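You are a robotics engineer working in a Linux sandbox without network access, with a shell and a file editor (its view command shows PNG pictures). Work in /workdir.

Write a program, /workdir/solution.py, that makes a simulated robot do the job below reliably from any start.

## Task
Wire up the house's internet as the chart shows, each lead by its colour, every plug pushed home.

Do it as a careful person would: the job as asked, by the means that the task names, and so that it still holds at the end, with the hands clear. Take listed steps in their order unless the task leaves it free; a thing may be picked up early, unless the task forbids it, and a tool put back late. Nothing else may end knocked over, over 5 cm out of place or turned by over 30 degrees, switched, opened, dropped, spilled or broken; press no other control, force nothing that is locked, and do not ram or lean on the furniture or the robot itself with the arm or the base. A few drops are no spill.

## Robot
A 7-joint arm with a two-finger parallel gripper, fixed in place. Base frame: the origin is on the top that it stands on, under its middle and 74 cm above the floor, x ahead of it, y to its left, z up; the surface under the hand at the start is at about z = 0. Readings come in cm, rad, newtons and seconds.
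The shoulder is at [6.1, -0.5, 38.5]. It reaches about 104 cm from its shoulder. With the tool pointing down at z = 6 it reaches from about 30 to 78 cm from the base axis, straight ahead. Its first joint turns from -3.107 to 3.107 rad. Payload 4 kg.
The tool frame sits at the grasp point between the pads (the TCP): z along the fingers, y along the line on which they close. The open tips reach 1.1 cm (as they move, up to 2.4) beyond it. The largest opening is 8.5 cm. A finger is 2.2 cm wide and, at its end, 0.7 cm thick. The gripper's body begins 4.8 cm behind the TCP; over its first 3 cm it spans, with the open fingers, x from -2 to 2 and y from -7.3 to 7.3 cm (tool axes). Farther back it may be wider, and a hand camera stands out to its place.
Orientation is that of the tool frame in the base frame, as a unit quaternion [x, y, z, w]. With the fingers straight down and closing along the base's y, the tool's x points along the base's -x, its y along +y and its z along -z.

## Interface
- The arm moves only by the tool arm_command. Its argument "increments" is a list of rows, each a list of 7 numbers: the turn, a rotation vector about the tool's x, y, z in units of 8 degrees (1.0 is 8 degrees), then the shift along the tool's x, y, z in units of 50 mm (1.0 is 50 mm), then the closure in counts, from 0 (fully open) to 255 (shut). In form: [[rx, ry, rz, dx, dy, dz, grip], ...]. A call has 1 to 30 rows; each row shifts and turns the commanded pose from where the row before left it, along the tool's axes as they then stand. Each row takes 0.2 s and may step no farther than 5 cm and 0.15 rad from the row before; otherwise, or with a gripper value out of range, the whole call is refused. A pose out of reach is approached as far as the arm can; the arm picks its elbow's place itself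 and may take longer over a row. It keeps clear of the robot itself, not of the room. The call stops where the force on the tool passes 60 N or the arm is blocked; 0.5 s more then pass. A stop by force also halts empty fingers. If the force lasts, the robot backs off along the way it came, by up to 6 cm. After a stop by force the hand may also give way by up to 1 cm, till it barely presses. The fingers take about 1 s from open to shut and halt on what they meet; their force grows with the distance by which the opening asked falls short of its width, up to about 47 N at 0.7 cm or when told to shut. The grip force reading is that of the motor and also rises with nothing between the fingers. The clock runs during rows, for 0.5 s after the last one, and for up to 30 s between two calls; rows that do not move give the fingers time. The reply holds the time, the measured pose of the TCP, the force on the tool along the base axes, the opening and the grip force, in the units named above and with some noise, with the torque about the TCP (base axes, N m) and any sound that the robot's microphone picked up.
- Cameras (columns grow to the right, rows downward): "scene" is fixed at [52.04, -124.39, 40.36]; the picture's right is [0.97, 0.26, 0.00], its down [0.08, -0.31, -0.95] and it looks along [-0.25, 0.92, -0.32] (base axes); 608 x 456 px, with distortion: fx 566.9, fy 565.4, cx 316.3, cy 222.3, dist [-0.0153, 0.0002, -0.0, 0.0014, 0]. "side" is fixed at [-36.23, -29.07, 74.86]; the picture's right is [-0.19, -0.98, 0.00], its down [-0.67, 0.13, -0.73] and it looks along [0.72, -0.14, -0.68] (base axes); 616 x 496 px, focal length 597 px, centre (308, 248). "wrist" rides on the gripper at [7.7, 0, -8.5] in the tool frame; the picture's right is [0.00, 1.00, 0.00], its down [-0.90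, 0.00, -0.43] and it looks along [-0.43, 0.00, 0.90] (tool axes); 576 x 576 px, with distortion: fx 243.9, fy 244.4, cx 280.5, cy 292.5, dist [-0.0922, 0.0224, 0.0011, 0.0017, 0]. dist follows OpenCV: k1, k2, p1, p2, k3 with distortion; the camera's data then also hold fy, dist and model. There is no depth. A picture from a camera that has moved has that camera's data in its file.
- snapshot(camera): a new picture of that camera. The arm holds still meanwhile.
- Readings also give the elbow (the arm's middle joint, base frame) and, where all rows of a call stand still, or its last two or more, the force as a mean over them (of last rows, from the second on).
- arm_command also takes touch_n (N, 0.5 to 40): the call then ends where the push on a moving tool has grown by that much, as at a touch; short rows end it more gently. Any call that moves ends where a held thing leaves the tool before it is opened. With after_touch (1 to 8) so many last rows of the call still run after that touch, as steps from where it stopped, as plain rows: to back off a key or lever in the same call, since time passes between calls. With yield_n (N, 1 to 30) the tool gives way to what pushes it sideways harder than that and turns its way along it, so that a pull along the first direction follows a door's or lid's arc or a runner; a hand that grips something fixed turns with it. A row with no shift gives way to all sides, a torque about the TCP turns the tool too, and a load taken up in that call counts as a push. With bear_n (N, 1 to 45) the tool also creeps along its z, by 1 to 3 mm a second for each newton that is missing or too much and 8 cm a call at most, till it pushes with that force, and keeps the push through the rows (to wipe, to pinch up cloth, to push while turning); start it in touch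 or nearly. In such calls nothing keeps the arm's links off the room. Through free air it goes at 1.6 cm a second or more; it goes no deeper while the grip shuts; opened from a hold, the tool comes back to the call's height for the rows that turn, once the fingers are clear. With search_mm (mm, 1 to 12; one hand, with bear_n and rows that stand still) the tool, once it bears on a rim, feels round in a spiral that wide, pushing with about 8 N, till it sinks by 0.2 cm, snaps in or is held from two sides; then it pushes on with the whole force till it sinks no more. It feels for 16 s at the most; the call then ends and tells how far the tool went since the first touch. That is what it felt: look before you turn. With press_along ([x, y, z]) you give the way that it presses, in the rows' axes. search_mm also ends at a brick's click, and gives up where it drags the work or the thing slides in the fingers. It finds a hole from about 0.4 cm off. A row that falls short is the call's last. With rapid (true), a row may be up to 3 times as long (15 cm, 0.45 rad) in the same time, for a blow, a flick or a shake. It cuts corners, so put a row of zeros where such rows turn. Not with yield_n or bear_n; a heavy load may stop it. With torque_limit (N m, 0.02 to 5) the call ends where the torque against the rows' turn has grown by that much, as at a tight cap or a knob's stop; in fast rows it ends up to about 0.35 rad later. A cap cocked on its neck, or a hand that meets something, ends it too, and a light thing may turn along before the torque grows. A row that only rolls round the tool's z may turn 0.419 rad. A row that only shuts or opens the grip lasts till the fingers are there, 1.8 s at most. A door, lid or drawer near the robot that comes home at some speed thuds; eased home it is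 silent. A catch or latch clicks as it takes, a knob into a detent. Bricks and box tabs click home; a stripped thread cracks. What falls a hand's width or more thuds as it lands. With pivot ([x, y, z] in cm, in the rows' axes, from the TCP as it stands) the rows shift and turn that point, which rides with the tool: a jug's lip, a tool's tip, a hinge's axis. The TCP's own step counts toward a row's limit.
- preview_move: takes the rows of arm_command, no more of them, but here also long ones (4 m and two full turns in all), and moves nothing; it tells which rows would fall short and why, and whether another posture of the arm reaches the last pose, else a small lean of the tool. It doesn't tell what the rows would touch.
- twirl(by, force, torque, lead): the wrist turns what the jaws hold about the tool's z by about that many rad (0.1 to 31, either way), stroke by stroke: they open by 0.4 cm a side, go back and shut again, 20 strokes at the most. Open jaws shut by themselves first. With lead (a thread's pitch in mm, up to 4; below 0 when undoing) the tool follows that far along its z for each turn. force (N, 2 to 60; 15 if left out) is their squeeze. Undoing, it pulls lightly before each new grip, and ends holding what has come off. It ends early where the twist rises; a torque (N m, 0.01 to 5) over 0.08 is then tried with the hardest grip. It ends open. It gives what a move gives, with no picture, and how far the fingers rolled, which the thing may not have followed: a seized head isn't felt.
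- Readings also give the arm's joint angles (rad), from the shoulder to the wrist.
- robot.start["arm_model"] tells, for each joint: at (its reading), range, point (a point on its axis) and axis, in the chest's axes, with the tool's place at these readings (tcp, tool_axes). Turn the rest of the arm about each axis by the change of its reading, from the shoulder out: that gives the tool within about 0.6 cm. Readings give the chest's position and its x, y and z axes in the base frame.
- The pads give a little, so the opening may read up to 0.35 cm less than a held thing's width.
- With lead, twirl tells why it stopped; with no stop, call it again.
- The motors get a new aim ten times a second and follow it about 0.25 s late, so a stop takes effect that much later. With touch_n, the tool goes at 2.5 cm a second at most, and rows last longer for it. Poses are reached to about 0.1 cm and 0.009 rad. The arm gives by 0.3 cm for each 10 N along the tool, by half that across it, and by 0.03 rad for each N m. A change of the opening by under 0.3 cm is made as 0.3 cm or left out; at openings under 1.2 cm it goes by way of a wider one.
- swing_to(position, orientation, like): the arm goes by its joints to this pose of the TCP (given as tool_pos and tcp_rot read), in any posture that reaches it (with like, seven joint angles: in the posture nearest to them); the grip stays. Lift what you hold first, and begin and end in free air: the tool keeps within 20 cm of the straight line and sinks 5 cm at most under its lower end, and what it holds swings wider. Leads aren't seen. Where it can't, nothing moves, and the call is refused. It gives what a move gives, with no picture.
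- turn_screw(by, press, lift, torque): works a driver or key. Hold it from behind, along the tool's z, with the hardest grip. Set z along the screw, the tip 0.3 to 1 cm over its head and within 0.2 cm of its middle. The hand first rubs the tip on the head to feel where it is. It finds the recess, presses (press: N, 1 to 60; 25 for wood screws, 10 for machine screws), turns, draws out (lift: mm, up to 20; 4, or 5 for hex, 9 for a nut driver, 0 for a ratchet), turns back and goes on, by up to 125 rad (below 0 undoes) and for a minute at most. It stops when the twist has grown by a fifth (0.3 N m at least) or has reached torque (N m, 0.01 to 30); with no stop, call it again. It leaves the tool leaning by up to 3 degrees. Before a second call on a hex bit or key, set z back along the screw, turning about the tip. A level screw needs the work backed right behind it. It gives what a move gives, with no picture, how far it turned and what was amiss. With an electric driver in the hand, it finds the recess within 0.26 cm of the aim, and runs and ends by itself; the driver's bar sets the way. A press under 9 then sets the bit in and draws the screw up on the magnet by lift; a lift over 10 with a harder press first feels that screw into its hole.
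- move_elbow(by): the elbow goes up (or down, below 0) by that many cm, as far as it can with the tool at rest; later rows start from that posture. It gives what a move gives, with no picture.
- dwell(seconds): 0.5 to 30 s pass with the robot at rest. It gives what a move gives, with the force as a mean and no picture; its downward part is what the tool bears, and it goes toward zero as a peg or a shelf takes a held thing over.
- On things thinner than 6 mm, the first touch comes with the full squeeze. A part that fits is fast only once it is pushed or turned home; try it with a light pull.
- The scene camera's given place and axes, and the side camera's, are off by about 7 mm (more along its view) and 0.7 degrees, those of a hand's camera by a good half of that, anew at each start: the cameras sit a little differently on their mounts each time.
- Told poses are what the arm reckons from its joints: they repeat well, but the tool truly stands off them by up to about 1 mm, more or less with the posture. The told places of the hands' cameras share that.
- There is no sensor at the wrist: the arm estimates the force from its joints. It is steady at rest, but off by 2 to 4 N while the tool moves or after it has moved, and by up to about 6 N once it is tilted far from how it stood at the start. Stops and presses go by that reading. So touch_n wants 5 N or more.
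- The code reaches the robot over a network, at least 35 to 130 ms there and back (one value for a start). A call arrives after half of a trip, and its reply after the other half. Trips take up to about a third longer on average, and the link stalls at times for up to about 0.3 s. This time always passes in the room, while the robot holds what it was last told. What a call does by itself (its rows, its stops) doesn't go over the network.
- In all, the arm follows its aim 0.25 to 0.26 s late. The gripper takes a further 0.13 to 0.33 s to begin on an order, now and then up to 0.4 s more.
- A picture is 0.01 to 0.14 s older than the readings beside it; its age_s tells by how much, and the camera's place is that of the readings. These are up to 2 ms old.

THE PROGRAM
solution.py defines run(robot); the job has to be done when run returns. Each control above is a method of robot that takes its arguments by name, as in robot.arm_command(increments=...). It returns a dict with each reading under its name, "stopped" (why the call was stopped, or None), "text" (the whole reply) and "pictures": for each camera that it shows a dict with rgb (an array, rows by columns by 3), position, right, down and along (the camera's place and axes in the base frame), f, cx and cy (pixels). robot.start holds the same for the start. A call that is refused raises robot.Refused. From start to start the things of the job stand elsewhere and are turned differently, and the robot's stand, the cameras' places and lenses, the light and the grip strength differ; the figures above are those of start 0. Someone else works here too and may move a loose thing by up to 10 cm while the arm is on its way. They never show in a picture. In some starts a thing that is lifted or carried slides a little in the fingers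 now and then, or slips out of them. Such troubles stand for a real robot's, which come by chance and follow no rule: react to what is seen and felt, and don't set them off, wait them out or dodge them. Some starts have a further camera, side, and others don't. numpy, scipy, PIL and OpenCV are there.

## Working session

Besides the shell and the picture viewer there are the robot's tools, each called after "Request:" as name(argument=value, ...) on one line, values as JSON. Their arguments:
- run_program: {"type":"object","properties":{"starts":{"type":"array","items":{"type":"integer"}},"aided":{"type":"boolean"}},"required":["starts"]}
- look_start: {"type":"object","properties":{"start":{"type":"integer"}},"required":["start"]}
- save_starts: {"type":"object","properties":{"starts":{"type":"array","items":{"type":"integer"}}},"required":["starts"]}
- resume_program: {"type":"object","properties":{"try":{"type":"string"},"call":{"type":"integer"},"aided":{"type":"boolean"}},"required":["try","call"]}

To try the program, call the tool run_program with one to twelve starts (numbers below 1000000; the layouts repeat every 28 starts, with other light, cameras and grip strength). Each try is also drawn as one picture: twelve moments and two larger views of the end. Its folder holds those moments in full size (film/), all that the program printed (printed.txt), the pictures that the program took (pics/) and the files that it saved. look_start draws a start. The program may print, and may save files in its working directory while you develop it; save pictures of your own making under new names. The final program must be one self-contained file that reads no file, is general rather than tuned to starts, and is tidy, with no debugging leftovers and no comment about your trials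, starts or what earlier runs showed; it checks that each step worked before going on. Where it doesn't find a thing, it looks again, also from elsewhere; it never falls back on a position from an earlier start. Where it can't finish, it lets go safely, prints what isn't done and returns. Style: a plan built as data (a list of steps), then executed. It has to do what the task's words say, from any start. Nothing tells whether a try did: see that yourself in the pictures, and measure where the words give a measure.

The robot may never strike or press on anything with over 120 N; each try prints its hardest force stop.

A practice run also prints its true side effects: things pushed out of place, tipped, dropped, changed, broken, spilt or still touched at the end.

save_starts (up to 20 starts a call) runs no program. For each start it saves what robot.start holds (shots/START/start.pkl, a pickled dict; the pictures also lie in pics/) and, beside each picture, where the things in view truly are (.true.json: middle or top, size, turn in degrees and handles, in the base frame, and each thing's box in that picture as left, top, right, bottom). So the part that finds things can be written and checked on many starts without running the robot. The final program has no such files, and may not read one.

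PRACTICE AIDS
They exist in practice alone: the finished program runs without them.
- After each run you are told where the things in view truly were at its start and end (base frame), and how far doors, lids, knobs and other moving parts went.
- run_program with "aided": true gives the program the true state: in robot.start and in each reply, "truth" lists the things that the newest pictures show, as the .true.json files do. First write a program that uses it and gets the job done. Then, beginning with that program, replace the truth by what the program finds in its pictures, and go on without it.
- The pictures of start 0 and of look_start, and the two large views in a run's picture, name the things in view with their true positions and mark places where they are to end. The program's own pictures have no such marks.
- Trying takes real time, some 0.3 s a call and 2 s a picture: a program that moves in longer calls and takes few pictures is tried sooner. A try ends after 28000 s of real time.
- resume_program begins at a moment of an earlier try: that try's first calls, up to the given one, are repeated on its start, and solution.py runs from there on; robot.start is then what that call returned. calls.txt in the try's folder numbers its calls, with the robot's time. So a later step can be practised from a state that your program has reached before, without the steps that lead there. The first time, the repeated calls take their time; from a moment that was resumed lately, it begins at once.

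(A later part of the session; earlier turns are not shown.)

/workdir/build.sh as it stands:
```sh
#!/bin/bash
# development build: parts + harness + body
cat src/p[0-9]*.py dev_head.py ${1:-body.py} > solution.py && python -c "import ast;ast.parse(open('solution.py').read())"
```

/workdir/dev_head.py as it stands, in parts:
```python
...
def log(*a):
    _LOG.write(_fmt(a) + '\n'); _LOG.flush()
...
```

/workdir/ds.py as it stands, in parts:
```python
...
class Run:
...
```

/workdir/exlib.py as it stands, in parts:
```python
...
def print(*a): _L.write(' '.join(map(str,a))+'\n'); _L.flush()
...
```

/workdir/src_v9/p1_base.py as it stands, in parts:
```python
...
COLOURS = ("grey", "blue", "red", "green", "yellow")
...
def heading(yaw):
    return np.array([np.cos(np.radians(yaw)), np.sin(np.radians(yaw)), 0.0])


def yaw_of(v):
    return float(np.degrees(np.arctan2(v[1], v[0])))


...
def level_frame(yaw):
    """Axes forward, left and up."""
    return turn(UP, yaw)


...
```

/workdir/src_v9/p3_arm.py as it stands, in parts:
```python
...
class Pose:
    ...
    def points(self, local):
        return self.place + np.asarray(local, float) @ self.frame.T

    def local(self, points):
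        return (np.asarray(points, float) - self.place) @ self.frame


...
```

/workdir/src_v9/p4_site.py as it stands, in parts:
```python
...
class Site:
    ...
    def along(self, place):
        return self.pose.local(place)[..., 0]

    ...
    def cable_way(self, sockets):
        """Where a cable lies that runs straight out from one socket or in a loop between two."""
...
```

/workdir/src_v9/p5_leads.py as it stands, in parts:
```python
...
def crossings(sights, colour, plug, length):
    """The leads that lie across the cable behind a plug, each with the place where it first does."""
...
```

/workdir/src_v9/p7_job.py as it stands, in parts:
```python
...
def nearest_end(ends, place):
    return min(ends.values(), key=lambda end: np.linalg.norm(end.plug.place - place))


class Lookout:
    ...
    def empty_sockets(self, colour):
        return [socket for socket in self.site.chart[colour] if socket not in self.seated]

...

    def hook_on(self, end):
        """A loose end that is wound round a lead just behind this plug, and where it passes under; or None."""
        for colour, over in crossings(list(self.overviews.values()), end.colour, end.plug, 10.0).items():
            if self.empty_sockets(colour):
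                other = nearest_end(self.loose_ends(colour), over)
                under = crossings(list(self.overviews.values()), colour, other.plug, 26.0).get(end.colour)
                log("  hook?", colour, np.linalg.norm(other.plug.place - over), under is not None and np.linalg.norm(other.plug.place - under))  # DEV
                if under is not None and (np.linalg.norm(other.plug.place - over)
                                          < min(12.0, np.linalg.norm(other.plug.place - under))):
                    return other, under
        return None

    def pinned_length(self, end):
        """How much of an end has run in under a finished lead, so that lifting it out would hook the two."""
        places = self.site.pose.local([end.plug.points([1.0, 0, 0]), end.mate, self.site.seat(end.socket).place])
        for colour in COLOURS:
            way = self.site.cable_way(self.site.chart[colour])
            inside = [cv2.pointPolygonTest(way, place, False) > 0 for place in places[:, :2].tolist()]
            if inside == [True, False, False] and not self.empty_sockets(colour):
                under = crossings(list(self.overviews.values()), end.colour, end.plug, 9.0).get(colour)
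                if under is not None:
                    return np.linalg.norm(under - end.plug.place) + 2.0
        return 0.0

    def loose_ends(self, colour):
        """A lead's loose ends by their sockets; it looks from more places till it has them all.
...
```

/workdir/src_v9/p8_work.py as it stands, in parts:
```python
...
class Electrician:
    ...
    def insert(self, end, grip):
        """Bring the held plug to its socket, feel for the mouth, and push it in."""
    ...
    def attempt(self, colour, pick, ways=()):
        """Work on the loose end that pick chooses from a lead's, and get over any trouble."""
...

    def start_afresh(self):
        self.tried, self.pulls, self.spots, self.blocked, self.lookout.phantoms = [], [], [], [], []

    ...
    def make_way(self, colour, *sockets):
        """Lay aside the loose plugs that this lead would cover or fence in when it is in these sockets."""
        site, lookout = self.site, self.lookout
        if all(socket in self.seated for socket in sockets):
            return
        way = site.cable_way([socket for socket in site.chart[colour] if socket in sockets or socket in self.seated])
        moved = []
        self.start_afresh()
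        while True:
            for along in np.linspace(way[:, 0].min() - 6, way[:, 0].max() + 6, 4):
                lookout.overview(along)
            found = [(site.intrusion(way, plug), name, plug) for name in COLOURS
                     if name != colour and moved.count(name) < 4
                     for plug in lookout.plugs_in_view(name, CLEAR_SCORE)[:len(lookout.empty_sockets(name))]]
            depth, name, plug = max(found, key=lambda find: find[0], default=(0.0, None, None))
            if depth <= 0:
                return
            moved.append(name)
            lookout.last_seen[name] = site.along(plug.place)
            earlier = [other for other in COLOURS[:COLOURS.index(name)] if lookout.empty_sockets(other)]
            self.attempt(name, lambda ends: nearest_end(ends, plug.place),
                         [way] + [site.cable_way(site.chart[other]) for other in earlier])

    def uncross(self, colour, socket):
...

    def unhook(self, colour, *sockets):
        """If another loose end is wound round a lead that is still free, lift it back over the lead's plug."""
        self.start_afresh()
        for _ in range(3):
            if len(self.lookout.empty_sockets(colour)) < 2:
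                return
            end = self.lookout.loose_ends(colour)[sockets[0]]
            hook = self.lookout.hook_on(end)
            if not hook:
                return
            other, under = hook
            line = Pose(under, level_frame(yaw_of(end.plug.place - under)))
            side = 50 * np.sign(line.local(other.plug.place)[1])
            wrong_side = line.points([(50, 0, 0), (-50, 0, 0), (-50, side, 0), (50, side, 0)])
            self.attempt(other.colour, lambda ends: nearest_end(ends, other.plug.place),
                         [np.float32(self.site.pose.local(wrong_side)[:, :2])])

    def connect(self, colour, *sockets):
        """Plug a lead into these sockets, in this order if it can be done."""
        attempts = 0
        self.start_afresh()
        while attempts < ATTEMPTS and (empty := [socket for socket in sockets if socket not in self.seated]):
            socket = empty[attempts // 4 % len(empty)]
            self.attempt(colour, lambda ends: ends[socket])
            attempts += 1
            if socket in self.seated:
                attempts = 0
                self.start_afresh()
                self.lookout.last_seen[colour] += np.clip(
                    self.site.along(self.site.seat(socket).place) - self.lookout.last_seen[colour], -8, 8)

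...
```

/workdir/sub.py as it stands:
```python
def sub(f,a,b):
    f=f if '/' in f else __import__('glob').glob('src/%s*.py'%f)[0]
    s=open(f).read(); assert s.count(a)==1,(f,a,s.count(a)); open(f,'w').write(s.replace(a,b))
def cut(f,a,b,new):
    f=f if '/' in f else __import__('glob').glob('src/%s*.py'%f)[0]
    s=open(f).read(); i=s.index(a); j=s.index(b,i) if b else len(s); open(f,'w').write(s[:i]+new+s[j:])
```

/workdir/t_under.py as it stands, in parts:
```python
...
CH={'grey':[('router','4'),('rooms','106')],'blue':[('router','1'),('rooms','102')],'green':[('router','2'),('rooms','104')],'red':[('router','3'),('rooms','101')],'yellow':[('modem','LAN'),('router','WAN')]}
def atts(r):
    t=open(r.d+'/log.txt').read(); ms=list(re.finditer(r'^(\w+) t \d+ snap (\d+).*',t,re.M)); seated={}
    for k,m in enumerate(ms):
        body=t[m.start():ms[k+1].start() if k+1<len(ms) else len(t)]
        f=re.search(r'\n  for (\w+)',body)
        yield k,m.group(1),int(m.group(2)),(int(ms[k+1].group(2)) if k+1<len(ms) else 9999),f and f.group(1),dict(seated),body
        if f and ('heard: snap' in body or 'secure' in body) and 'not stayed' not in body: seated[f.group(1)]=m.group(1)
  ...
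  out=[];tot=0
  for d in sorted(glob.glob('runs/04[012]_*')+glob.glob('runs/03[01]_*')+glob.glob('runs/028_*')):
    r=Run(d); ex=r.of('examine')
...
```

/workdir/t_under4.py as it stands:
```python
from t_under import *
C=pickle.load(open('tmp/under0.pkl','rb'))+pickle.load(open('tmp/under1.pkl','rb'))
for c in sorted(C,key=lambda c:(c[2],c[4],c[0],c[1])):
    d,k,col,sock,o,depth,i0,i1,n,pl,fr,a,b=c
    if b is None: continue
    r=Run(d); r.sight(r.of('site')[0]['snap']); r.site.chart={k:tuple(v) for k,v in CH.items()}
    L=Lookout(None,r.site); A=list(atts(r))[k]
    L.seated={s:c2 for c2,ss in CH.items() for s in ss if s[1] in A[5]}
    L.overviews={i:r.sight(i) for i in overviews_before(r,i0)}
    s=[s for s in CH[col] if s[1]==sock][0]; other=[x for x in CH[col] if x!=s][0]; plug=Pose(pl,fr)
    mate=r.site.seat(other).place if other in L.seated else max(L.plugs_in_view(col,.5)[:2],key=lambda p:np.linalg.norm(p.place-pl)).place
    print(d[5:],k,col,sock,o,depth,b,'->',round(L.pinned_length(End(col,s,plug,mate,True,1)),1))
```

View /workdir/tmp/a.png

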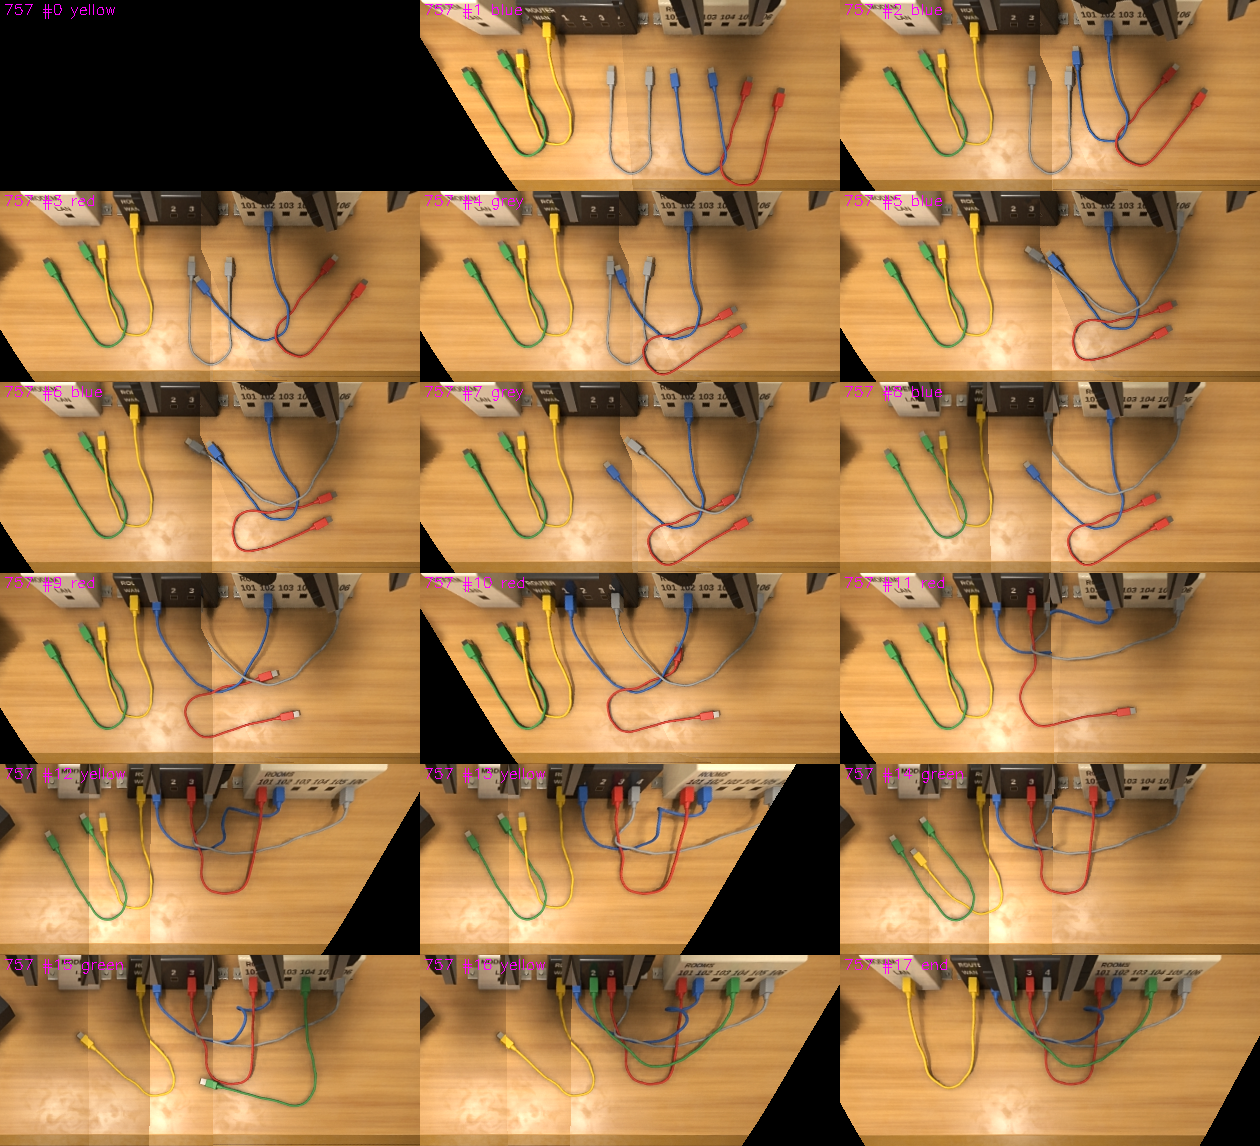

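```bash
cd /workdir && cat > t_slide.py <<'E'
from t_under import *
for d in sorted(glob.glob('runs/04[012]_*')+glob.glob('runs/03[01]_*')+glob.glob('runs/028_*')):
    r=Run(d)
    for k,c,i0,i1,sock,seated,body in atts(r):
        m=re.search(r'slide \[(.*?)\]',body); p=re.search(r'plug \[(.*?)\] \[(.*?)\]',body); cv=re.search(r'cover (\S+)',body)
        if m and p:
            s=np.array(m[1].replace(',',' ').split(),float); pl=np.array(p[1].split(','),float); yaw=float(p[2].split(',')[0])+90
            dep={o:(round(cv2.pointPolygonTest(r.site.cable_way(ss),pl[:2].tolist(),True),1),round(cv2.pointPolygonTest(r.site.cable_way(ss),(pl[:2]+s).tolist(),True),1)) for o,ss in CH.items() if o!=c and all(x[1] in seated for x in ss)}
            print(int(d.split('start')[1])%28,d[5:],k,c,sock,'ASIDE'*('ASIDE' in body),'SHIFT'*('SHIFT' in body),pl[:2],int(yaw-90),'cover',cv and cv[1],'slide',s,'fwd %.1f'%(s@heading(yaw)[:2]),{o:v for o,v in dep.items() if max(v)>-3},'TROUBLE'*('TROUBLE' in body))
E
python t_slide.py | sort -n -s | sed 's/_start/_/; s/  */ /g'
```

```text
0 030_560 9 red 101 SHIFT [ 28.7 -13.5] -60 cover 0.22 slide [ 0.5 -1.9] fwd -0.5 {'grey': (-1.1, -2.8)} 
0 030_560 12 green 104 [ -6.1 -18.2] -20 cover 0.27 slide [-1.4 -1.4] fwd -1.8 {} 
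0 041_672 10 green 104 [ -6.2 -18.4] -22 cover 0.35 slide [-1.4 1.4] fwd 0.8 {} 
0 042_756 10 red 101 SHIFT [ 28.7 -13.4] -61 cover 0.21 slide [ 0.5 -1.9] fwd -0.5 {'grey': (-1.0, -2.8)} 
0 042_756 12 green 104 [ -6.2 -18.9] -22 cover 0.19 slide [-2.5 2.5] fwd 1.4 {} 
0 042_756 14 green 2 SHIFT [ -0.9 -16. ] 77 cover 0.13 slide [-1.9 -0.5] fwd 1.7 {} 
1 030_561 11 green 2 [-6.4 -5.3] 53 cover 2.89 slide [-6.8 -1.8] fwd 4.3 {} TROUBLE
1 030_561 12 green 2 [-5.8 -6.1] 52 cover 1.85 slide [-4.8 -1.3] fwd 3.0 {} TROUBLE
1 040_645 6 grey 4 SHIFT [ 6.1 -8.2] 59 cover 0.32 slide [-1.4 1.4] fwd 1.9 {} 
1 040_645 17 green 2 [-5.5 -7. ] 58 cover 1.51 slide [-6.8 1.8] fwd 6.7 {} TROUBLE
1 040_645 19 green 2 [-5.4 -6.9] 51 cover 1.89 slide [-4.8 1.3] fwd 4.5 {} TROUBLE
1 040_645 21 green 2 [-5.3 -6.4] 52 cover 1.87 slide [ 1.3 -4.8] fwd -4.0 {} TROUBLE
1 040_645 22 green 2 ASIDE SHIFT [-5.6 -7.6] 66 cover 1.5 slide [-3.4 -0.9] fwd 2.7 {} 
1 040_645 27 yellow LAN [ 8.1 -21. ] -9 cover 0.11 slide [-0.9 -3.4] fwd -3.5 {'red': (-0.8, -4.0)} TROUBLE
1 040_645 28 yellow LAN [ 8.1 -21. ] -12 cover 0.09 slide [-0.9 -3.4] fwd -3.5 {'red': (-0.8, -4.0)} TROUBLE
1 040_645 30 yellow LAN [ -5.5 -17. ] -43 cover 0.23 slide [-1.9 0.5] fwd -0.9 {} TROUBLE
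1 040_645 47 green 2 SHIFT [ -3.1 -12.3] -104 cover 1.9 slide [ 1.8 -6.8] fwd 3.4 {} 
1 040_645 48 green 2 SHIFT [ 3.7 -11.4] -96 cover 1.83 slide [ 5. -4.9] fwd 5.5 {'blue': (2.6, 1.3), 'red': (-1.1, 2.3)} TROUBLE
1 040_645 50 green 2 SHIFT [ 3.3 -11.4] -102 cover 1.65 slide [ 5. -4.9] fwd 5.9 {'blue': (2.3, 1.3), 'red': (-1.5, 1.9)} TROUBLE
1 040_645 51 green 2 SHIFT [ 3.1 -10.7] -100 cover 1.5 slide [ 5. -4.9] fwd 5.8 {'blue': (2.5, 2.0), 'red': (-1.6, 2.0)} TROUBLE
1 040_645 53 green 2 SHIFT [ 2.7 -11.4] -104 cover 0.84 slide [ 3.5 -3.5] fwd 4.2 {'blue': (1.8, 1.9), 'red': (-2.1, 0.4)} TROUBLE
1 041_645 5 grey 4 SHIFT [ 5.3 -6.8] 55 cover 0.23 slide [-1.9 0.5] fwd 1.8 {} 
1 041_673 8 blue 1 [ 9.6 -5.5] 32 cover 0.74 slide [1.4 1.4] fwd 0.4 {'grey': (1.4, 3.3)} 
1 041_701 11 green 2 SHIFT [-8.8 -9. ] 88 cover 1.06 slide [-1.9 -0.5] fwd 1.9 {} 
1 041_701 14 green 2 SHIFT [ 15.7 -19.3] -90 cover 0.93 slide [ 3.5 -3.5] fwd 3.5 {'red': (-2.1, -6.9)} TROUBLE
1 041_701 15 green 2 [ 15.5 -18.5] 35 cover 0.1 slide [ 3.5 -3.5] fwd -4.9 {'red': (-1.5, -6.3)} TROUBLE
1 041_701 17 green 2 [ 10.3 -24.7] 72 cover 0.1 slide [-1.9 0.5] fwd 2.0 {} 
1 042_645 15 green 2 [ 0.1 -21.2] 94 cover 0.11 slide [1.9 0.5] fwd -1.9 {} 
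1 042_757 9 red 3 SHIFT [ 19.8 -14.7] -71 cover 0.3 slide [1.4 1.4] fwd 1.8 {'grey': (1.7, 3.0)} 
1 042_757 10 red 3 [ 18.1 -10. ] -11 cover 1.01 slide [-5. 4.9] fwd 3.9 {'grey': (5.5, 4.7), 'blue': (-0.1, 5.1)} 
2 041_674 8 red 3 SHIFT [ 14.4 -12. ] -10 cover 0.47 slide [0.5 1.9] fwd 2.0 {'grey': (1.5, 3.2), 'blue': (2.0, 2.6)} 
2 042_758 6 blue 1 ASIDE SHIFT [ 15.8 -15.5] 27 cover 0.13 slide [1.4 1.4] fwd 0.6 {} 
2 042_758 7 grey 4 SHIFT [ 7.9 -19.5] 92 cover 0.62 slide [-1.9 -0.5] fwd 1.9 {} 
3 030_563 15 green 2 SHIFT [ -8. -10.9] 77 cover 0.57 slide [-1.9 0.5] fwd 2.0 {} 
3 030_563 18 grey 106 SHIFT [26.1 -4.3] -53 cover 9.16 slide [-2.5 -2.5] fwd -3.5 {'green': (0.5, 1.7)} 
3 031_563 7 blue 1 [ 9.4 -3.9] 20 cover 1.58 slide [ 1.4 -1.4] fwd -1.8 {'grey': (1.9, 2.5)} TROUBLE
3 031_563 10 red 3 [ 22.5 -19.4] 2 cover 0.09 slide [-1.9 -0.5] fwd -0.4 {} 
3 031_563 13 green 2 SHIFT [ -7.8 -11.1] 78 cover 0.49 slide [-1.9 0.5] fwd 2.0 {} 
3 031_563 15 yellow LAN [ 0.8 -15.4] -87 cover 0.16 slide [-1.9 -0.5] fwd -1.9 {'blue': (-2.1, -3.9)} 
3 031_591 14 green 2 SHIFT [ -8.5 -10.5] 76 cover 0.56 slide [-1.9 0.5] fwd 2.0 {} 
3 031_619 9 blue 1 [ 9.3 -7.6] 40 cover 0.67 slide [3.5 3.5] fwd 0.4 {'grey': (0.1, 4.1)} TROUBLE
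3 040_647 8 grey 4 [ 5.3 -7.8] 54 cover 0.12 slide [-0.5 1.9] fwd 1.5 {} 
3 040_647 9 blue 1 [10. -4.4] 27 cover 0.22 slide [ 1.4 -1.4] fwd -1.9 {'grey': (2.2, 2.8)} 
3 040_647 14 green 2 SHIFT [ -7.9 -12.3] 80 cover 0.57 slide [-1.9 -0.5] fwd 1.8 {} 
4 030_564 11 green 2 SHIFT [ -8.2 -12.6] 81 cover 0.65 slide [-2. -0.] fwd 2.0 {} 
4 030_564 13 yellow LAN [-5.7 -9.3] -13 cover 0.09 slide [-3. -1.8] fwd -2.4 {} 
4 031_620 9 red 3 SHIFT [ 10.3 -16.2] 17 cover 0.39 slide [-1. 1.7] fwd 1.9 {'blue': (1.2, 3.1)} TROUBLE
4 031_620 13 green 2 SHIFT [ -7.6 -12.5] 83 cover 0.5 slide [-2. -0.] fwd 2.0 {} 
4 031_620 15 yellow LAN [-5.9 -9.4] -12 cover 0.18 slide [1.7 1. ] fwd 1.3 {'blue': (-4.9, -2.9)} TROUBLE
4 040_648 8 blue 1 [ 11.6 -11.3] 39 cover 0.41 slide [3.5 6.1] fwd 2.5 {'grey': (-0.1, 5.2)} TROUBLE
4 040_648 10 blue 1 [ 8.7 -9.9] 32 cover 0.17 slide [-1.7 -1. ] fwd 0.1 {'grey': (-1.6, -3.6)} 
4 040_648 11 red 3 SHIFT [ 11.1 -16.2] 21 cover 0.5 slide [0. 2.] fwd 1.9 {'grey': (-3.8, -2.4), 'blue': (0.9, 2.7)} 
4 040_648 12 red 3 [ 12.3 -11.7] 9 cover 0.34 slide [-3. -1.7] fwd -1.2 {'grey': (0.2, -3.2), 'blue': (3.8, 4.2)} 
4 040_648 15 green 2 SHIFT [ -7.9 -12.8] 77 cover 0.46 slide [-1.7 -1. ] fwd 1.4 {} 
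4 040_648 16 green 2 [ 8.2 -10.5] 40 cover 0.7 slide [-0. -2.] fwd -1.5 {'grey': (-2.3, -3.5), 'blue': (6.6, 4.9), 'red': (3.5, 3.0)} TROUBLE
4 040_648 17 green 2 [ -4.5 -15.5] 63 cover 0.1 slide [-1. 1.7] fwd 1.7 {} 
4 042_760 12 green 2 SHIFT [ -7.6 -12.1] 81 cover 0.54 slide [-2. 0.] fwd 2.0 {} 
4 042_760 15 yellow LAN [-3.5 -8.8] -69 cover 0.36 slide [-1. -1.7] fwd -1.5 {'blue': (-2.4, -4.1)} 
5 030_565 1 yellow WAN [ 1.6 -11.4] -4 cover 0.14 slide [ 1.9 -0.5] fwd -0.4 {} 
5 030_565 9 blue 1 [ 9.8 -3.6] 26 cover 0.57 slide [ 0.5 -1.9] fwd -1.9 {'grey': (2.4, 2.0)} 
5 030_565 11 red 101 SHIFT [ 29.1 -13.4] -62 cover 0.16 slide [ 0.5 -1.9] fwd -0.5 {'grey': (-1.3, -3.0)} 
5 030_565 13 green 104 [-14.7 -14.3] -28 cover 0.11 slide [1.4 1.4] fwd 1.9 {} 
5 030_565 14 green 2 [ 1.8 -22.4] 95 cover 0.21 slide [ 0.5 -1.9] fwd -0.3 {} 
5 031_621 1 yellow WAN [ 1.6 -11.4] -4 cover 0.11 slide [3.4 0.9] fwd 1.1 {} 
5 031_621 12 green 2 [ -0. -21.7] 92 cover 0.54 slide [-0.5 -1.9] fwd 0.6 {} 
5 041_677 11 green 104 [-14.7 -14.2] -28 cover 0.14 slide [1.4 1.4] fwd 1.9 {} 
5 041_677 12 green 2 [ 0.6 -22.6] 76 cover 0.12 slide [ 0.5 -1.9] fwd -0.9 {} 
5 042_761 14 green 2 [ 7.3 -20.3] 78 cover 0.22 slide [-0.5 -1.9] fwd 0.1 {'blue': (-2.8, -4.8), 'red': (-0.9, -2.6)} 
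6 028_34 2 blue 1 ASIDE SHIFT [12.6 -1.2] -13 cover 0.11 slide [ 0.5 -1.9] fwd -1.7 {} 
6 028_34 5 grey 4 [ 6.4 -10. ] 60 cover 0.28 slide [-1.9 -0.5] fwd 1.4 {} TROUBLE
6 028_34 6 grey 4 [ 6.8 -9.2] 60 cover 0.31 slide [-1.9 -0.5] fwd 1.4 {} TROUBLE
6 028_34 7 grey 4 SHIFT [ 7. -8.7] 59 cover 0.29 slide [-1.4 -1.4] fwd 0.5 {} TROUBLE
6 028_34 9 grey 4 [ 11.7 -14.1] 31 cover 0.08 slide [-1.4 -1.4] fwd -0.5 {} 
6 028_34 10 blue 1 [ 7.7 -5.9] 31 cover 2.88 slide [ 3.4 -0.9] fwd -2.5 {'grey': (-0.5, 2.1)} 
6 028_34 12 red 3 [ 7.7 -10.1] 0 cover 0.16 slide [1.9 0.5] fwd 0.5 {'grey': (-2.5, -0.7), 'blue': (6.5, 7.2)} 
6 040_650 2 blue 1 ASIDE SHIFT [12.6 -1.4] -15 cover 0.08 slide [-0.5 -1.9] fwd -2.0 {} 
6 040_650 5 grey 4 SHIFT [ 5.6 -9.4] 61 cover 0.37 slide [-1.9 0.5] fwd 1.9 {} 
6 040_650 7 blue 1 [ 7.3 -7.9] 32 cover 0.6 slide [-1.9 -0.5] fwd 0.6 {'grey': (-1.8, -3.7)} TROUBLE
6 042_762 2 blue 1 ASIDE SHIFT [12.7 -1.3] -13 cover 0.1 slide [ 0.5 -1.9] fwd -1.7 {} 
6 042_762 5 blue 1 ASIDE SHIFT [ 7.4 -7.8] 33 cover 0.09 slide [1.4 1.4] fwd 0.4 {} 
7 028_35 7 grey 4 SHIFT [ 5.1 -10.3] 63 cover 0.52 slide [-1.4 1.4] fwd 1.9 {} 
7 028_35 9 blue 1 [ 8.5 -6.3] 41 cover 0.92 slide [4.8 1.3] fwd -2.2 {'grey': (0.0, 4.9)} TROUBLE
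7 028_35 10 blue 1 [ 7.7 -4.2] 0 cover 0.38 slide [ 1.9 -0.5] fwd -0.5 {'grey': (0.2, 1.7)} 
7 042_763 7 red 3 ASIDE SHIFT [ 19.2 -18.3] -17 cover 0.43 slide [1.4 1.4] fwd 1.7 {} 
7 042_763 16 green 2 SHIFT [ -1.6 -15.1] 72 cover 0.24 slide [-1.9 -0.5] fwd 1.7 {} 
8 030_568 3 blue 1 ASIDE SHIFT [ 7.8 -6. ] 17 cover 0.17 slide [-1.9 0.5] fwd 1.0 {} 
8 030_568 9 red 101 SHIFT [ 29.8 -12.8] -61 cover 0.09 slide [ 0.5 -1.9] fwd -0.5 {'grey': (-1.5, -3.1)} 
8 030_568 10 red 101 SHIFT [ 28.6 -14.4] -72 cover 0.14 slide [-0.5 -1.9] fwd -1.1 {'grey': (-1.7, -2.8)} 
8 040_652 3 blue 1 ASIDE SHIFT [ 7.9 -6.1] 20 cover 0.15 slide [-1.9 -0.5] fwd 0.2 {} 
8 040_652 10 red 101 [ 20.3 -17.9] -57 cover 0.08 slide [-1.9 -0.5] fwd -1.9 {'grey': (-1.5, -2.2)} 
8 040_652 12 green 104 [-18.8 -9.9] -20 cover 0.23 slide [-1.4 1.4] fwd 0.8 {} 
9 030_569 7 grey 4 SHIFT [ 0.3 -14.6] 87 cover 0.12 slide [-2. -0.] fwd 2.0 {} 
9 030_569 9 blue 1 [ 8.6 -5.8] 41 cover 1.92 slide [3.5 0. ] fwd -2.3 {'grey': (0.4, 3.5)} 
9 030_569 11 red 101 [ 28.6 -11.5] -58 cover 0.88 slide [-3.5 6.1] fwd 0.3 {'grey': (0.3, 5.4)} 
9 030_569 12 green 104 SHIFT [ -3.5 -18.4] -37 cover 0.36 slide [-0. 2.] fwd 1.6 {} 
9 030_569 13 green 104 [ -5.1 -15. ] -24 cover 0.4 slide [-1. 1.7] fwd 1.1 {} 
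9 030_569 14 green 2 SHIFT [ -7.3 -14. ] 87 cover 0.4 slide [-1.7 -1. ] fwd 1.6 {} 
9 030_569 15 green 2 [ 7.9 -20.5] 67 cover 0.24 slide [ 3. -1.7] fwd -3.4 {'blue': (-2.9, -4.8), 'red': (-0.6, -0.9)} 
9 030_569 16 yellow LAN [-5.5 -8.9] 2 cover 0.24 slide [-3.5 -0. ] fwd 0.1 {} 
9 041_681 8 grey 4 SHIFT [ 4.3 -15.1] 89 cover 0.12 slide [-2. -0.] fwd 2.0 {} 
9 041_681 9 grey 4 [ 6.8 -13.8] 62 cover 0.25 slide [ 0. -3.5] fwd -1.6 {} TROUBLE
9 041_681 10 grey 4 SHIFT [ 7. -13.1] 62 cover 0.57 slide [-0. 3.5] fwd 1.6 {} 
9 041_681 12 blue 1 [ 8.8 -5.8] 39 cover 1.5 slide [3.5 0. ] fwd -2.2 {'grey': (0.5, 3.6)} TROUBLE
9 041_681 18 green 104 SHIFT [ -3.8 -18.7] -48 cover 0.24 slide [1. 1.7] fwd 1.9 {} 
9 041_681 21 yellow LAN [ 7.6 -14. ] 57 cover 1.47 slide [ 3.5 -6.1] fwd -6.3 {'blue': (3.3, -2.8), 'green': (-0.1, -4.0), 'red': (2.0, 1.0)} TROUBLE
9 041_681 23 yellow LAN [ 8.7 -15.3] 70 cover 1.37 slide [-3.5 -6.1] fwd 1.2 {'blue': (2.3, -4.4), 'green': (-0.5, -7.5), 'red': (2.6, -3.3)} TROUBLE
9 041_681 24 yellow LAN SHIFT [ 7.9 -16.1] 76 cover 1.43 slide [ 0. -7.] fwd -1.7 {'blue': (1.4, -5.5), 'green': (-1.6, -7.8), 'red': (1.6, -2.6)} TROUBLE
9 041_681 28 yellow LAN SHIFT [ 8.2 -14.7] 76 cover 1.29 slide [1.7 1. ] fwd -1.4 {'grey': (-4.8, -2.9), 'blue': (2.8, 3.7), 'green': (-0.3, 1.5), 'red': (2.4, 4.3)} 
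9 042_681 10 blue 1 [ 8.7 -17. ] 64 cover 0.42 slide [2. 0.] fwd -1.8 {} 
9 042_681 13 red 101 [ 23.5 -16.6] -62 cover 0.13 slide [-1.7 -3. ] fwd -2.9 {'grey': (-0.8, -3.3)} 
10 030_570 8 grey 4 SHIFT [ 7.1 -9.6] 42 cover 0.61 slide [-1.9 -0.5] fwd 0.9 {} 
10 030_570 10 blue 1 [ 7.8 -3.7] 32 cover 12.64 slide [ 3.4 -0.9] fwd -2.6 {'grey': (0.5, 3.2)} 
10 030_570 12 red 101 SHIFT [ 28.8 -13.1] -64 cover 0.11 slide [ 0.5 -1.9] fwd -0.4 {'grey': (-0.9, -2.6)} 
10 040_654 10 blue 1 [ 7.3 -17.1] 38 cover 0.15 slide [1.4 1.4] fwd 0.2 {} 
11 028_39 11 blue 1 [ 9. -8.9] 49 cover 0.64 slide [-2.5 -4.3] fwd -0.9 {'grey': (-0.8, -5.3)} TROUBLE
11 028_39 12 blue 1 SHIFT [ 2.5 -8.1] 30 cover 0.35 slide [1. 1.7] fwd 1.0 {} 
11 028_39 16 green 104 [-14.2 -15.6] 14 cover 0.11 slide [ 3. -1.7] fwd -2.4 {} 
11 028_39 17 green 2 [ 6.6 -20. ] 71 cover 0.11 slide [-2.5 -4.3] fwd 1.0 {'blue': (-2.7, -7.5), 'red': (-1.3, -6.0)} 
11 041_683 8 grey 4 SHIFT [ 16.7 -11.6] -109 cover 0.11 slide [-3. 1.8] fwd -3.4 {} TROUBLE
11 041_683 9 grey 4 SHIFT [ 17.5 -11.5] -110 cover 0.2 slide [-2.5 4.3] fwd -3.8 {} 
11 041_683 16 green 104 [-14.3 -15.6] 13 cover 0.17 slide [1.7 1. ] fwd 0.6 {} 
12 041_684 9 red 101 [ 27.5 -11.3] -58 cover 0.36 slide [-1. 1.7] fwd 0.1 {'grey': (1.3, 3.1)} 
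12 041_684 13 green 2 [ 0.9 -22. ] 92 cover 0.09 slide [ 1.7 -1. ] fwd -1.7 {} 
13 028_41 9 red 101 SHIFT [ 28.8 -13.3] -60 cover 0.21 slide [2. 0.] fwd 1.7 {'grey': (-1.1, -2.5)} 
13 028_41 10 red 101 [ 24.7 -16.4] -70 cover 0.08 slide [ 1.8 -3. ] fwd 0.7 {'grey': (-1.0, -4.5)} 
14 030_574 6 grey 4 SHIFT [ 5.7 -9.1] 60 cover 0.78 slide [-1.9 0.5] fwd 1.9 {} 
14 030_574 10 red 3 [ 25.2 -17.4] 0 cover 0.15 slide [-0.5 -1.9] fwd -1.9 {'grey': (-2.1, -3.7)} 
14 030_574 11 red 101 SHIFT [ 27.4 -15.1] -69 cover 0.14 slide [-0.5 -1.9] fwd -1.1 {'grey': (-1.4, -2.6)} 
14 030_574 14 green 2 SHIFT [ -8. -11.7] 77 cover 0.47 slide [-1.9 -0.5] fwd 1.7 {} 
14 030_574 15 green 2 [ 9.7 -21.2] 72 cover 0.32 slide [-0.5 -1.9] fwd -0.1 {'red': (-0.1, -2.0)} 
14 030_574 16 yellow LAN [ -5.5 -11.6] -8 cover 0.14 slide [-1.4 -1.4] fwd -1.6 {} TROUBLE
14 041_686 6 grey 4 SHIFT [ 6.4 -8.8] 60 cover 0.71 slide [-1.9 0.5] fwd 1.9 {} 
14 041_686 8 blue 1 [ 8.5 -7.7] 31 cover 0.59 slide [-5. -4.9] fwd -1.6 {'grey': (-0.6, -7.4)} TROUBLE
14 041_686 13 green 2 SHIFT [ -7.5 -11.2] 79 cover 0.61 slide [-1.9 0.5] fwd 2.0 {} 
14 041_686 15 yellow LAN [ 2.5 -16.5] -105 cover 0.32 slide [-1.9 0.5] fwd -2.0 {'blue': (-1.7, -2.7)} 
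15 028_43 6 blue 1 [ 8.9 -5.6] 39 cover 1.65 slide [1.9 0.5] fwd -0.8 {'grey': (0.7, 2.6)} 
15 028_43 8 red 101 SHIFT [ 27.5 -15.3] -67 cover 0.18 slide [ 1.4 -1.4] fwd 0.7 {'grey': (-1.6, -3.6)} 
15 028_43 9 red 101 SHIFT [ 26.9 -15.6] -74 cover 0.28 slide [ 1.4 -1.4] fwd 1.0 {'grey': (-1.5, -3.5)} 
15 028_43 11 green 104 [ -8.7 -19.2] -24 cover 0.21 slide [ 1.4 -1.4] fwd -0.7 {} 
15 040_659 3 blue 1 ASIDE SHIFT [ 9.6 -11.7] 35 cover 0.22 slide [ 1.4 -1.4] fwd -1.9 {} 
15 040_659 5 grey 4 SHIFT [ 7.1 -12.7] 61 cover 0.93 slide [-1.9 0.5] fwd 1.9 {} 
15 040_659 6 grey 4 [ 5.3 -11.4] 61 cover 0.11 slide [-0.5 1.9] fwd 1.4 {} 
15 040_659 10 red 101 SHIFT [ 27.3 -15. ] -69 cover 0.11 slide [ 1.4 -1.4] fwd 0.8 {'grey': (-1.3, -3.2)} 
15 040_659 11 red 101 SHIFT [ 26.6 -15.6] -74 cover 0.41 slide [ 1.4 -1.4] fwd 1.0 {'grey': (-1.3, -3.3)} 
15 040_659 13 green 104 [ -8.7 -19.2] -24 cover 0.21 slide [ 1.4 -1.4] fwd -0.7 {} TROUBLE
15 040_659 14 green 104 [ 8.6 -11.5] 5 cover 0.26 slide [-0.5 -1.9] fwd -1.8 {'grey': (-2.6, -4.1), 'blue': (6.0, 4.1), 'red': (3.7, 2.7)} 
17 031_605 9 red 101 SHIFT [ 27.6 -14.9] -69 cover 0.13 slide [-0.5 -1.9] fwd -1.1 {'grey': (-1.4, -2.6)} 
18 031_606 2 red 3 ASIDE SHIFT [ 20.5 -17.1] -16 cover 1.16 slide [-6.8 -1.8] fwd -3.6 {} 
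18 031_606 6 grey 4 SHIFT [ 4.3 -12. ] 69 cover 0.78 slide [-1.9 0.5] fwd 2.0 {} 
18 031_606 9 red 3 [ 10.7 -17. ] 15 cover 0.49 slide [-0.9 -3.4] fwd -3.1 {'blue': (0.4, -2.8)} 
19 030_579 11 red 101 [ 13.7 -13. ] -38 cover 0.41 slide [-6.8 1.8] fwd -2.8 {'grey': (0.3, -3.8), 'blue': (1.9, 5.2)} TROUBLE
19 030_579 15 green 2 SHIFT [ -8. -11.2] 78 cover 0.62 slide [-1.9 0.5] fwd 2.0 {} 
19 030_579 17 yellow LAN [ 3.6 -15.9] -94 cover 0.09 slide [-1.9 -0.5] fwd -1.9 {'blue': (-0.5, -2.2), 'red': (-2.4, -4.3)} 
19 031_607 9 grey 4 SHIFT [ 9.1 -12.7] 68 cover 0.3 slide [-1.4 -1.4] fwd 0.8 {} 
19 031_607 10 grey 4 SHIFT [ 7.6 -15.1] 62 cover 0.09 slide [-1.4 -1.4] fwd 0.6 {} 
19 031_607 27 green 2 SHIFT [-8.5 -9.4] 72 cover 0.62 slide [-1.4 1.4] fwd 1.8 {} 
19 031_607 28 green 2 SHIFT [ 0.5 -16.4] 59 cover 0.55 slide [-1.9 -0.5] fwd 1.4 {} 
19 031_607 29 green 2 SHIFT [ -1.1 -16.6] 59 cover 0.4 slide [-1.9 -0.5] fwd 1.4 {} 
19 031_607 37 grey 106 SHIFT [26.7 -9.2] 7 cover 0.38 slide [ 0.5 -1.9] fwd -1.9 {'green': (-2.2, -3.7)} TROUBLE
19 031_607 38 grey 106 [26.6 -9.2] 11 cover 0.46 slide [ 1.9 -0.5] fwd -0.9 {'green': (-2.1, -4.0)} TROUBLE
19 031_607 44 grey 106 SHIFT [26.8 -9.3] 2 cover 0.21 slide [ 0.5 -1.9] fwd -1.9 {'green': (-2.4, -3.8)} 
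19 031_607 46 grey 106 [29. -4.6] 16 cover 3.66 slide [1.4 1.4] fwd 1.0 {'green': (-2.3, -3.3)} TROUBLE
19 040_607 13 green 2 SHIFT [-8.3 -9.6] 72 cover 0.6 slide [-1.4 1.4] fwd 1.8 {} 
19 040_607 15 yellow LAN [ 6.6 -15.9] -98 cover 0.13 slide [-1.3 -4.8] fwd -0.6 {'blue': (1.2, -3.7), 'green': (-2.2, -6.9), 'red': (0.5, -2.8)} 
19 040_663 13 green 2 SHIFT [-8.2 -9.2] 72 cover 0.68 slide [-1.4 1.4] fwd 1.8 {} 
19 040_663 15 yellow LAN [ 6.6 -15.9] -98 cover 0.13 slide [-5. -4.9] fwd -4.3 {'blue': (1.2, -5.6), 'green': (-2.2, -9.2), 'red': (0.5, -6.1)} 
19 042_775 10 red 101 [ 13.3 -14.8] -47 cover 0.25 slide [ 1.3 -4.8] fwd -2.3 {'grey': (-1.3, -4.6), 'blue': (0.9, -3.7)} 
19 042_775 12 green 2 SHIFT [-8.2 -9.6] 72 cover 0.57 slide [-1.4 1.4] fwd 1.8 {} 
20 028_48 4 grey 4 SHIFT [ 5.1 -8.2] 59 cover 0.14 slide [-1.7 1. ] fwd 2.0 {} 
20 028_48 6 blue 1 [ 8.8 -3.4] 29 cover 7.22 slide [2. 0.] fwd -1.0 {'grey': (1.5, 3.4)} TROUBLE
20 028_48 7 blue 1 [ 9.2 -3.9] 26 cover 3.19 slide [2. 0.] fwd -0.9 {'grey': (1.7, 3.5)} 
20 028_48 9 red 101 SHIFT [ 29. -13.8] -65 cover 0.2 slide [ 0. -2.] fwd -0.8 {'grey': (-1.5, -3.0)} 
20 028_48 13 green 2 [ -4.9 -14.3] 74 cover 0.13 slide [-1. -1.7] fwd 0.5 {} TROUBLE
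20 028_48 14 green 2 SHIFT [ -4.7 -14.4] 80 cover 0.11 slide [ 0. -2.] fwd -0.3 {} 
21 028_49 7 red 101 [ 28.7 -11.5] -63 cover 0.98 slide [-3.5 6.1] fwd -0.3 {'grey': (0.2, 5.4)} 
22 031_610 6 blue 1 [ 9.9 -4.7] 27 cover 0.37 slide [1.4 1.4] fwd 0.6 {'grey': (2.0, 3.3)} 
22 031_610 7 red 3 SHIFT [ 9.9 -16.4] 12 cover 0.32 slide [-0.5 1.9] fwd 2.0 {'blue': (1.1, 3.1)} 
23 028_51 8 grey 4 SHIFT [ 4.4 -11.6] 72 cover 0.71 slide [-1.9 0.5] fwd 2.0 {} 
23 028_51 14 green 2 [ -2.2 -18.2] 84 cover 0.1 slide [-1.4 -1.4] fwd 1.2 {} 
23 040_667 7 grey 4 SHIFT [ 6.6 -9.4] 56 cover 0.22 slide [-0.5 1.9] fwd 1.5 {} 
23 040_667 14 green 2 [ -0.7 -18.6] 80 cover 0.11 slide [-1.4 -1.4] fwd 1.1 {} 
24 031_612 5 grey 4 [ 4.9 -8.7] 56 cover 0.18 slide [-0.5 1.9] fwd 1.5 {} 
24 031_612 7 blue 1 [ -4. -12.1] 60 cover 0.55 slide [1.4 1.4] fwd -0.5 {} 
24 031_612 9 red 101 SHIFT [ 27.5 -14.9] -66 cover 0.24 slide [-0.5 -1.9] fwd -1.2 {'grey': (-1.3, -2.5)} 
25 031_613 13 red 3 [ 11.4 -17. ] 28 cover 0.4 slide [ 0.9 -3.4] fwd -3.4 {'blue': (0.1, -3.4)} 
25 031_613 14 red 101 SHIFT [ 27.2 -15.3] -69 cover 0.11 slide [-0.5 -1.9] fwd -1.1 {'grey': (-1.5, -2.7)} 
25 040_669 8 red 3 [ 11.8 -14.3] 18 cover 0.17 slide [-1.9 -0.5] fwd 0.1 {'grey': (-1.9, -3.6), 'blue': (2.2, 2.7)} 
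25 040_669 9 red 101 SHIFT [ 27. -15.4] -70 cover 0.19 slide [-0.5 -1.9] fwd -1.1 {'grey': (-1.4, -2.7)} 
25 042_781 6 red 3 ASIDE SHIFT [ 23.7 -18. ] -2 cover 1.02 slide [-6.8 -1.8] fwd -2.0 {} TROUBLE
25 042_781 7 red 3 ASIDE SHIFT [ 24.4 -17.6] -3 cover 0.78 slide [-6.8 -1.8] fwd -2.2 {} TROUBLE
25 042_781 8 red 3 ASIDE SHIFT [ 24.7 -17.4] -1 cover 0.88 slide [ 1.8 -6.8] fwd -6.8 {} TROUBLE
25 042_781 9 red 3 ASIDE SHIFT [ 25.3 -17.2] 1 cover 0.58 slide [ 1.8 -6.8] fwd -6.8 {} TROUBLE
25 042_781 20 green 2 SHIFT [ -2.7 -14.7] 78 cover 0.22 slide [-1.9 -0.5] fwd 1.8 {} 
26 028_26 7 blue 1 [ 9.9 -3.7] 26 cover 0.43 slide [ 0.5 -1.9] fwd -1.9 {'grey': (2.4, 2.0)} 
26 028_26 9 red 101 SHIFT [ 29. -13.6] -64 cover 0.2 slide [ 0.5 -1.9] fwd -0.4 {'grey': (-1.4, -3.1)} 
26 031_614 10 green 2 SHIFT [ -2. -14.2] 65 cover 0.27 slide [-1.9 -0.5] fwd 1.5 {} 
27 030_587 2 red 3 ASIDE SHIFT [ 18.6 -16.4] 4 cover 0.26 slide [-1.4 1.4] fwd 1.5 {} 
27 030_587 6 grey 4 [ 5.2 -9.8] 62 cover 0.14 slide [-0.5 1.9] fwd 1.3 {} TROUBLE
27 030_587 7 grey 4 SHIFT [ 5.2 -9.9] 61 cover 0.08 slide [-0.5 1.9] fwd 1.4 {} 
27 030_587 9 blue 1 [ 9.4 -3.8] 26 cover 2.13 slide [ 1.4 -1.4] fwd -1.9 {'grey': (1.9, 2.6)} 
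```

```bash
cd /workdir && sed -n 1,110p src/p3_arm.py; cat sub.py
```

```text
# ------------------------------------------------------------------ the arm

SHOULDER = np.array([6.0, 0.0, 38.5])
HAND_LENGTH = 30.95             # from the wrist to the TCP
WRIST_REACH = (25.5, 73.0)      # from the shoulder
WRIST_TWIST = 160.0
CAMERA = np.array([7.7, 0.0, -8.5])
CAMERA_TILT = 25.5
TIP = 2.4                       # how far the nearly shut fingers reach beyond the TCP
OPEN, SHUT = 0, 255


def grip_for(opening):
    return int(np.interp(opening, [0.0, 0.88, 1.52, 2.15, 3.0, 3.52, 5.25, 8.5],
                         [255, 230, 210, 190, 165, 150, 100, 0]))


@dataclass(frozen=True)
class Pose:
    place: np.ndarray
    frame: np.ndarray

    def __matmul__(self, inner):
        return Pose(self.place + self.frame @ inner.place, self.frame @ inner.frame)

    def inverse(self):
        return Pose(-self.frame.T @ self.place, self.frame.T)

    def shifted(self, by):
        return Pose(self.place + by, self.frame)

    def at_height(self, z):
        return self.shifted((z - self.place[2]) * UP)

    def points(self, local):
        return self.place + np.asarray(local, float) @ self.frame.T

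    def local(self, points):
        return (np.asarray(points, float) - self.place) @ self.frame


def rolled(angle):
    """A turn about a pose's first axis."""
    return Pose(np.zeros(3), turn([1, 0, 0], angle))


def wrist_of(hand):
    return hand.place - HAND_LENGTH * hand.frame[:, 2]


def within_reach(hand, margin=0.0):
    return WRIST_REACH[0] + margin <= np.linalg.norm(wrist_of(hand) - SHOULDER) <= WRIST_REACH[1] - margin


def drawn_in(hand):
    """The nearest pose at the same height that the arm reaches."""
    arm = wrist_of(hand) - SHOULDER
    least, most = np.sqrt(np.maximum(np.square(WRIST_REACH) - arm[2] ** 2, 0))
    spread = np.hypot(*arm[:2])
    return hand.shifted(arm * [1, 1, 0] * (np.clip(spread, least + 0.01, most - 0.01) / spread - 1))


def between(start, goal, spacing=6.0):
    """Poses along the straight way to a goal, the goal included."""
    swing = Rotation.from_matrix(start.frame.T @ goal.frame).as_rotvec()
    count = int(max(np.linalg.norm(goal.place - start.place), 25 * np.linalg.norm(swing)) / spacing) + 1
    return [Pose(start.place + (goal.place - start.place) * share,
                 start.frame @ Rotation.from_rotvec(swing * share).as_matrix())
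            for share in np.arange(1, count + 1) / count]


def plain_posture(hand):
    """Joint angles with the elbow on top and the hand high, turned and aimed like this pose."""
    azimuth = yaw_of(hand.place - SHOULDER)
    wrist = wrap(yaw_of(-hand.frame[:, 0]) - azimuth - 180)
    return np.array([np.radians(azimuth), 0.4, 0.0, 1.4, 0.0, 1.3, np.radians(wrist)])


def hand_outline(opening):
    """Points on the outside of the gripper and its camera, in the tool frame."""
    half = opening / 2
    levels = [(1.1, half + 0.7, 0.0), (1.1, half + 1.2, 0.8), (1.1, half + 1.4, 3.0),
              (1.35, half + 2.6, 4.3), (1.95, half + 2.6, 5.2), (1.35, half + 4.2, 6.5),
              (1.95, half + 2.0, 7.5), (1.2, 6.9, 9.0), (3.75, 3.75, 10.0)]
    points = [(sx * x, sy * y, TIP - up) for x, y, up in levels for sx in (-1, 1) for sy in (-1, 1)]
    points += [(x, y, z) for x, z in ((9.8, -8.0), (-6.0, -7.5)) for y in (-2.5, 2.5)]
    return np.array(points)


class Arm:
    """Straight moves of the hand, and its camera."""

    def __init__(self, robot):
        self.robot = robot
        self.grip = OPEN
        self.mount = np.zeros(6)
        self.heard_snap = self.heard_pop = False        # a plug going home, and one coming out
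        self.read(robot.start)
        self.aim = self.pose

    def read(self, reply):
        self.pose = Pose(np.array(reply["tool_pos"], float),
                         Rotation.from_quat(reply["tcp_rot"]).as_matrix())
        self.force = np.array(reply["force"], float)
        self.width = reply["width"]
        self.joints = np.array(reply["joint angles"], float)
        self.stopped = reply["stopped"]
        self.heard_snap |= "snap" in reply["text"]
        self.heard_pop |= "pop" in reply["text"]
        if self.stopped or "out of reach" in reply["text"]:
def sub(f,a,b):
    f=f if '/' in f else __import__('glob').glob('src/%s*.py'%f)[0]
    s=open(f).read(); assert s.count(a)==1,(f,a,s.count(a)); open(f,'w').write(s.replace(a,b))
def cut(f,a,b,new):
    f=f if '/' in f else __import__('glob').glob('src/%s*.py'%f)[0]
    s=open(f).read(); i=s.index(a); j=s.index(b,i) if b else len(s); open(f,'w').write(s[:i]+new+s[j:])
```

```bash
cd /workdir && cat > tmp/e1.py <<'E'
import sys; sys.path.insert(0,'.')
from sub import *
cut('p7','    def hook_on(self, end):','    def pinned_length','''    def hook_on(self, colour, plug):
        """A loose end that is wound round a lead just behind this plug, and where it passes under; or None."""
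        for name, over in crossings(list(self.overviews.values()), colour, plug, 10.0).items():
            if self.empty_sockets(name):
                other = nearest_end(self.loose_ends(name), over)
                under = crossings(list(self.overviews.values()), name, other.plug, 26.0).get(colour)
                log("  hook?", name, np.linalg.norm(other.plug.place - over), under is not None and np.linalg.norm(other.plug.place - under))  # DEV
                if under is not None and (np.linalg.norm(other.plug.place - over)
                                          < min(12.0, np.linalg.norm(other.plug.place - under))):
                    return other, under
        return None

''')
cut('p8','    def unhook(self, colour, *sockets):','    def connect(','''    def unhook(self, colour, *sockets):
        """Before a free lead is taken up for the first of these sockets, undo what is wound round that end."""
        self.start_afresh()
        for _ in range(3):
            if (len(self.lookout.empty_sockets(colour)) < 2
                    or not self.undo_hook(colour, self.lookout.loose_ends(colour)[sockets[0]].plug)):
                return

''')
sub('p8','''    def start_afresh(self):''','''    def undo_hook(self, colour, plug):
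        """If another loose end is wound round a lead, lift it back over the lead's plug; whether there was one."""
        hook = self.lookout.hook_on(colour, plug)
        if hook:
            other, under = hook
            line = Pose(under, level_frame(yaw_of(plug.place - under)))
            side = 50 * np.sign(line.local(other.plug.place)[1])
            wrong_side = line.points([(50, 0, 0), (-50, 0, 0), (-50, side, 0), (50, side, 0)])
            self.attempt(other.colour, lambda ends: nearest_end(ends, other.plug.place),
                         [np.float32(self.site.pose.local(wrong_side)[:, :2])])
        return bool(hook)

    def start_afresh(self):''')
sub('p8','''            lookout.last_seen[name] = site.along(plug.place)
            earlier = [other for other in COLOURS[:COLOURS.index(name)] if lookout.empty_sockets(other)]
''','''            lookout.last_seen[name] = site.along(plug.place)
            if moved.count(name) < 3 and self.undo_hook(name, plug):
                continue
            earlier = [other for other in COLOURS[:COLOURS.index(name)] if lookout.empty_sockets(other)]
''')
sub('p7','''            inside = [cv2.pointPolygonTest(way, place, False) > 0 for place in places[:, :2].tolist()]
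            if inside == [True, False, False] and not self.empty_sockets(colour):
''','''            depth, *others = (cv2.pointPolygonTest(way, place, True) for place in places[:, :2].tolist())
            if depth > -1.0 and max(others) < 0 and not self.empty_sockets(colour):
''')
E
python tmp/e1.py && ./build.sh && python t_under4.py | awk '$NF>0'; ls tmp/under*.pkl
```

```text
042_start757 10 red 3 blue -0.1 5.9 -> 8.0
028_start30 7 red 3 grey 2.4 3.3 -> 5.3
030_start561 7 red 3 grey 1.4 2.5 -> 4.6
040_start645 9 red 3 grey 1.8 4.4 -> 6.4
041_start645 8 red 3 grey 1.7 4.0 -> 6.0
041_start645 9 red 3 grey 5.3 5.4 -> 7.4
041_start701 7 red 3 grey 1.7 2.5 -> 4.5
041_start729 7 red 3 grey 1.6 2.9 -> 4.9
042_start757 9 red 3 grey 1.7 2.5 -> 4.6
042_start757 10 red 3 grey 5.4 6.0 -> 8.0
042_start758 10 red 3 grey 3.1 3.6 -> 5.6
040_start648 18 yellow LAN green 5.5 7.5 -> 9.5
041_start681 23 yellow LAN green -0.4 8.2 -> 10.2
041_start681 26 yellow LAN green -0.6 8.3 -> 10.3
tmp/under.pkl
tmp/under0.pkl
tmp/under1.pkl
```

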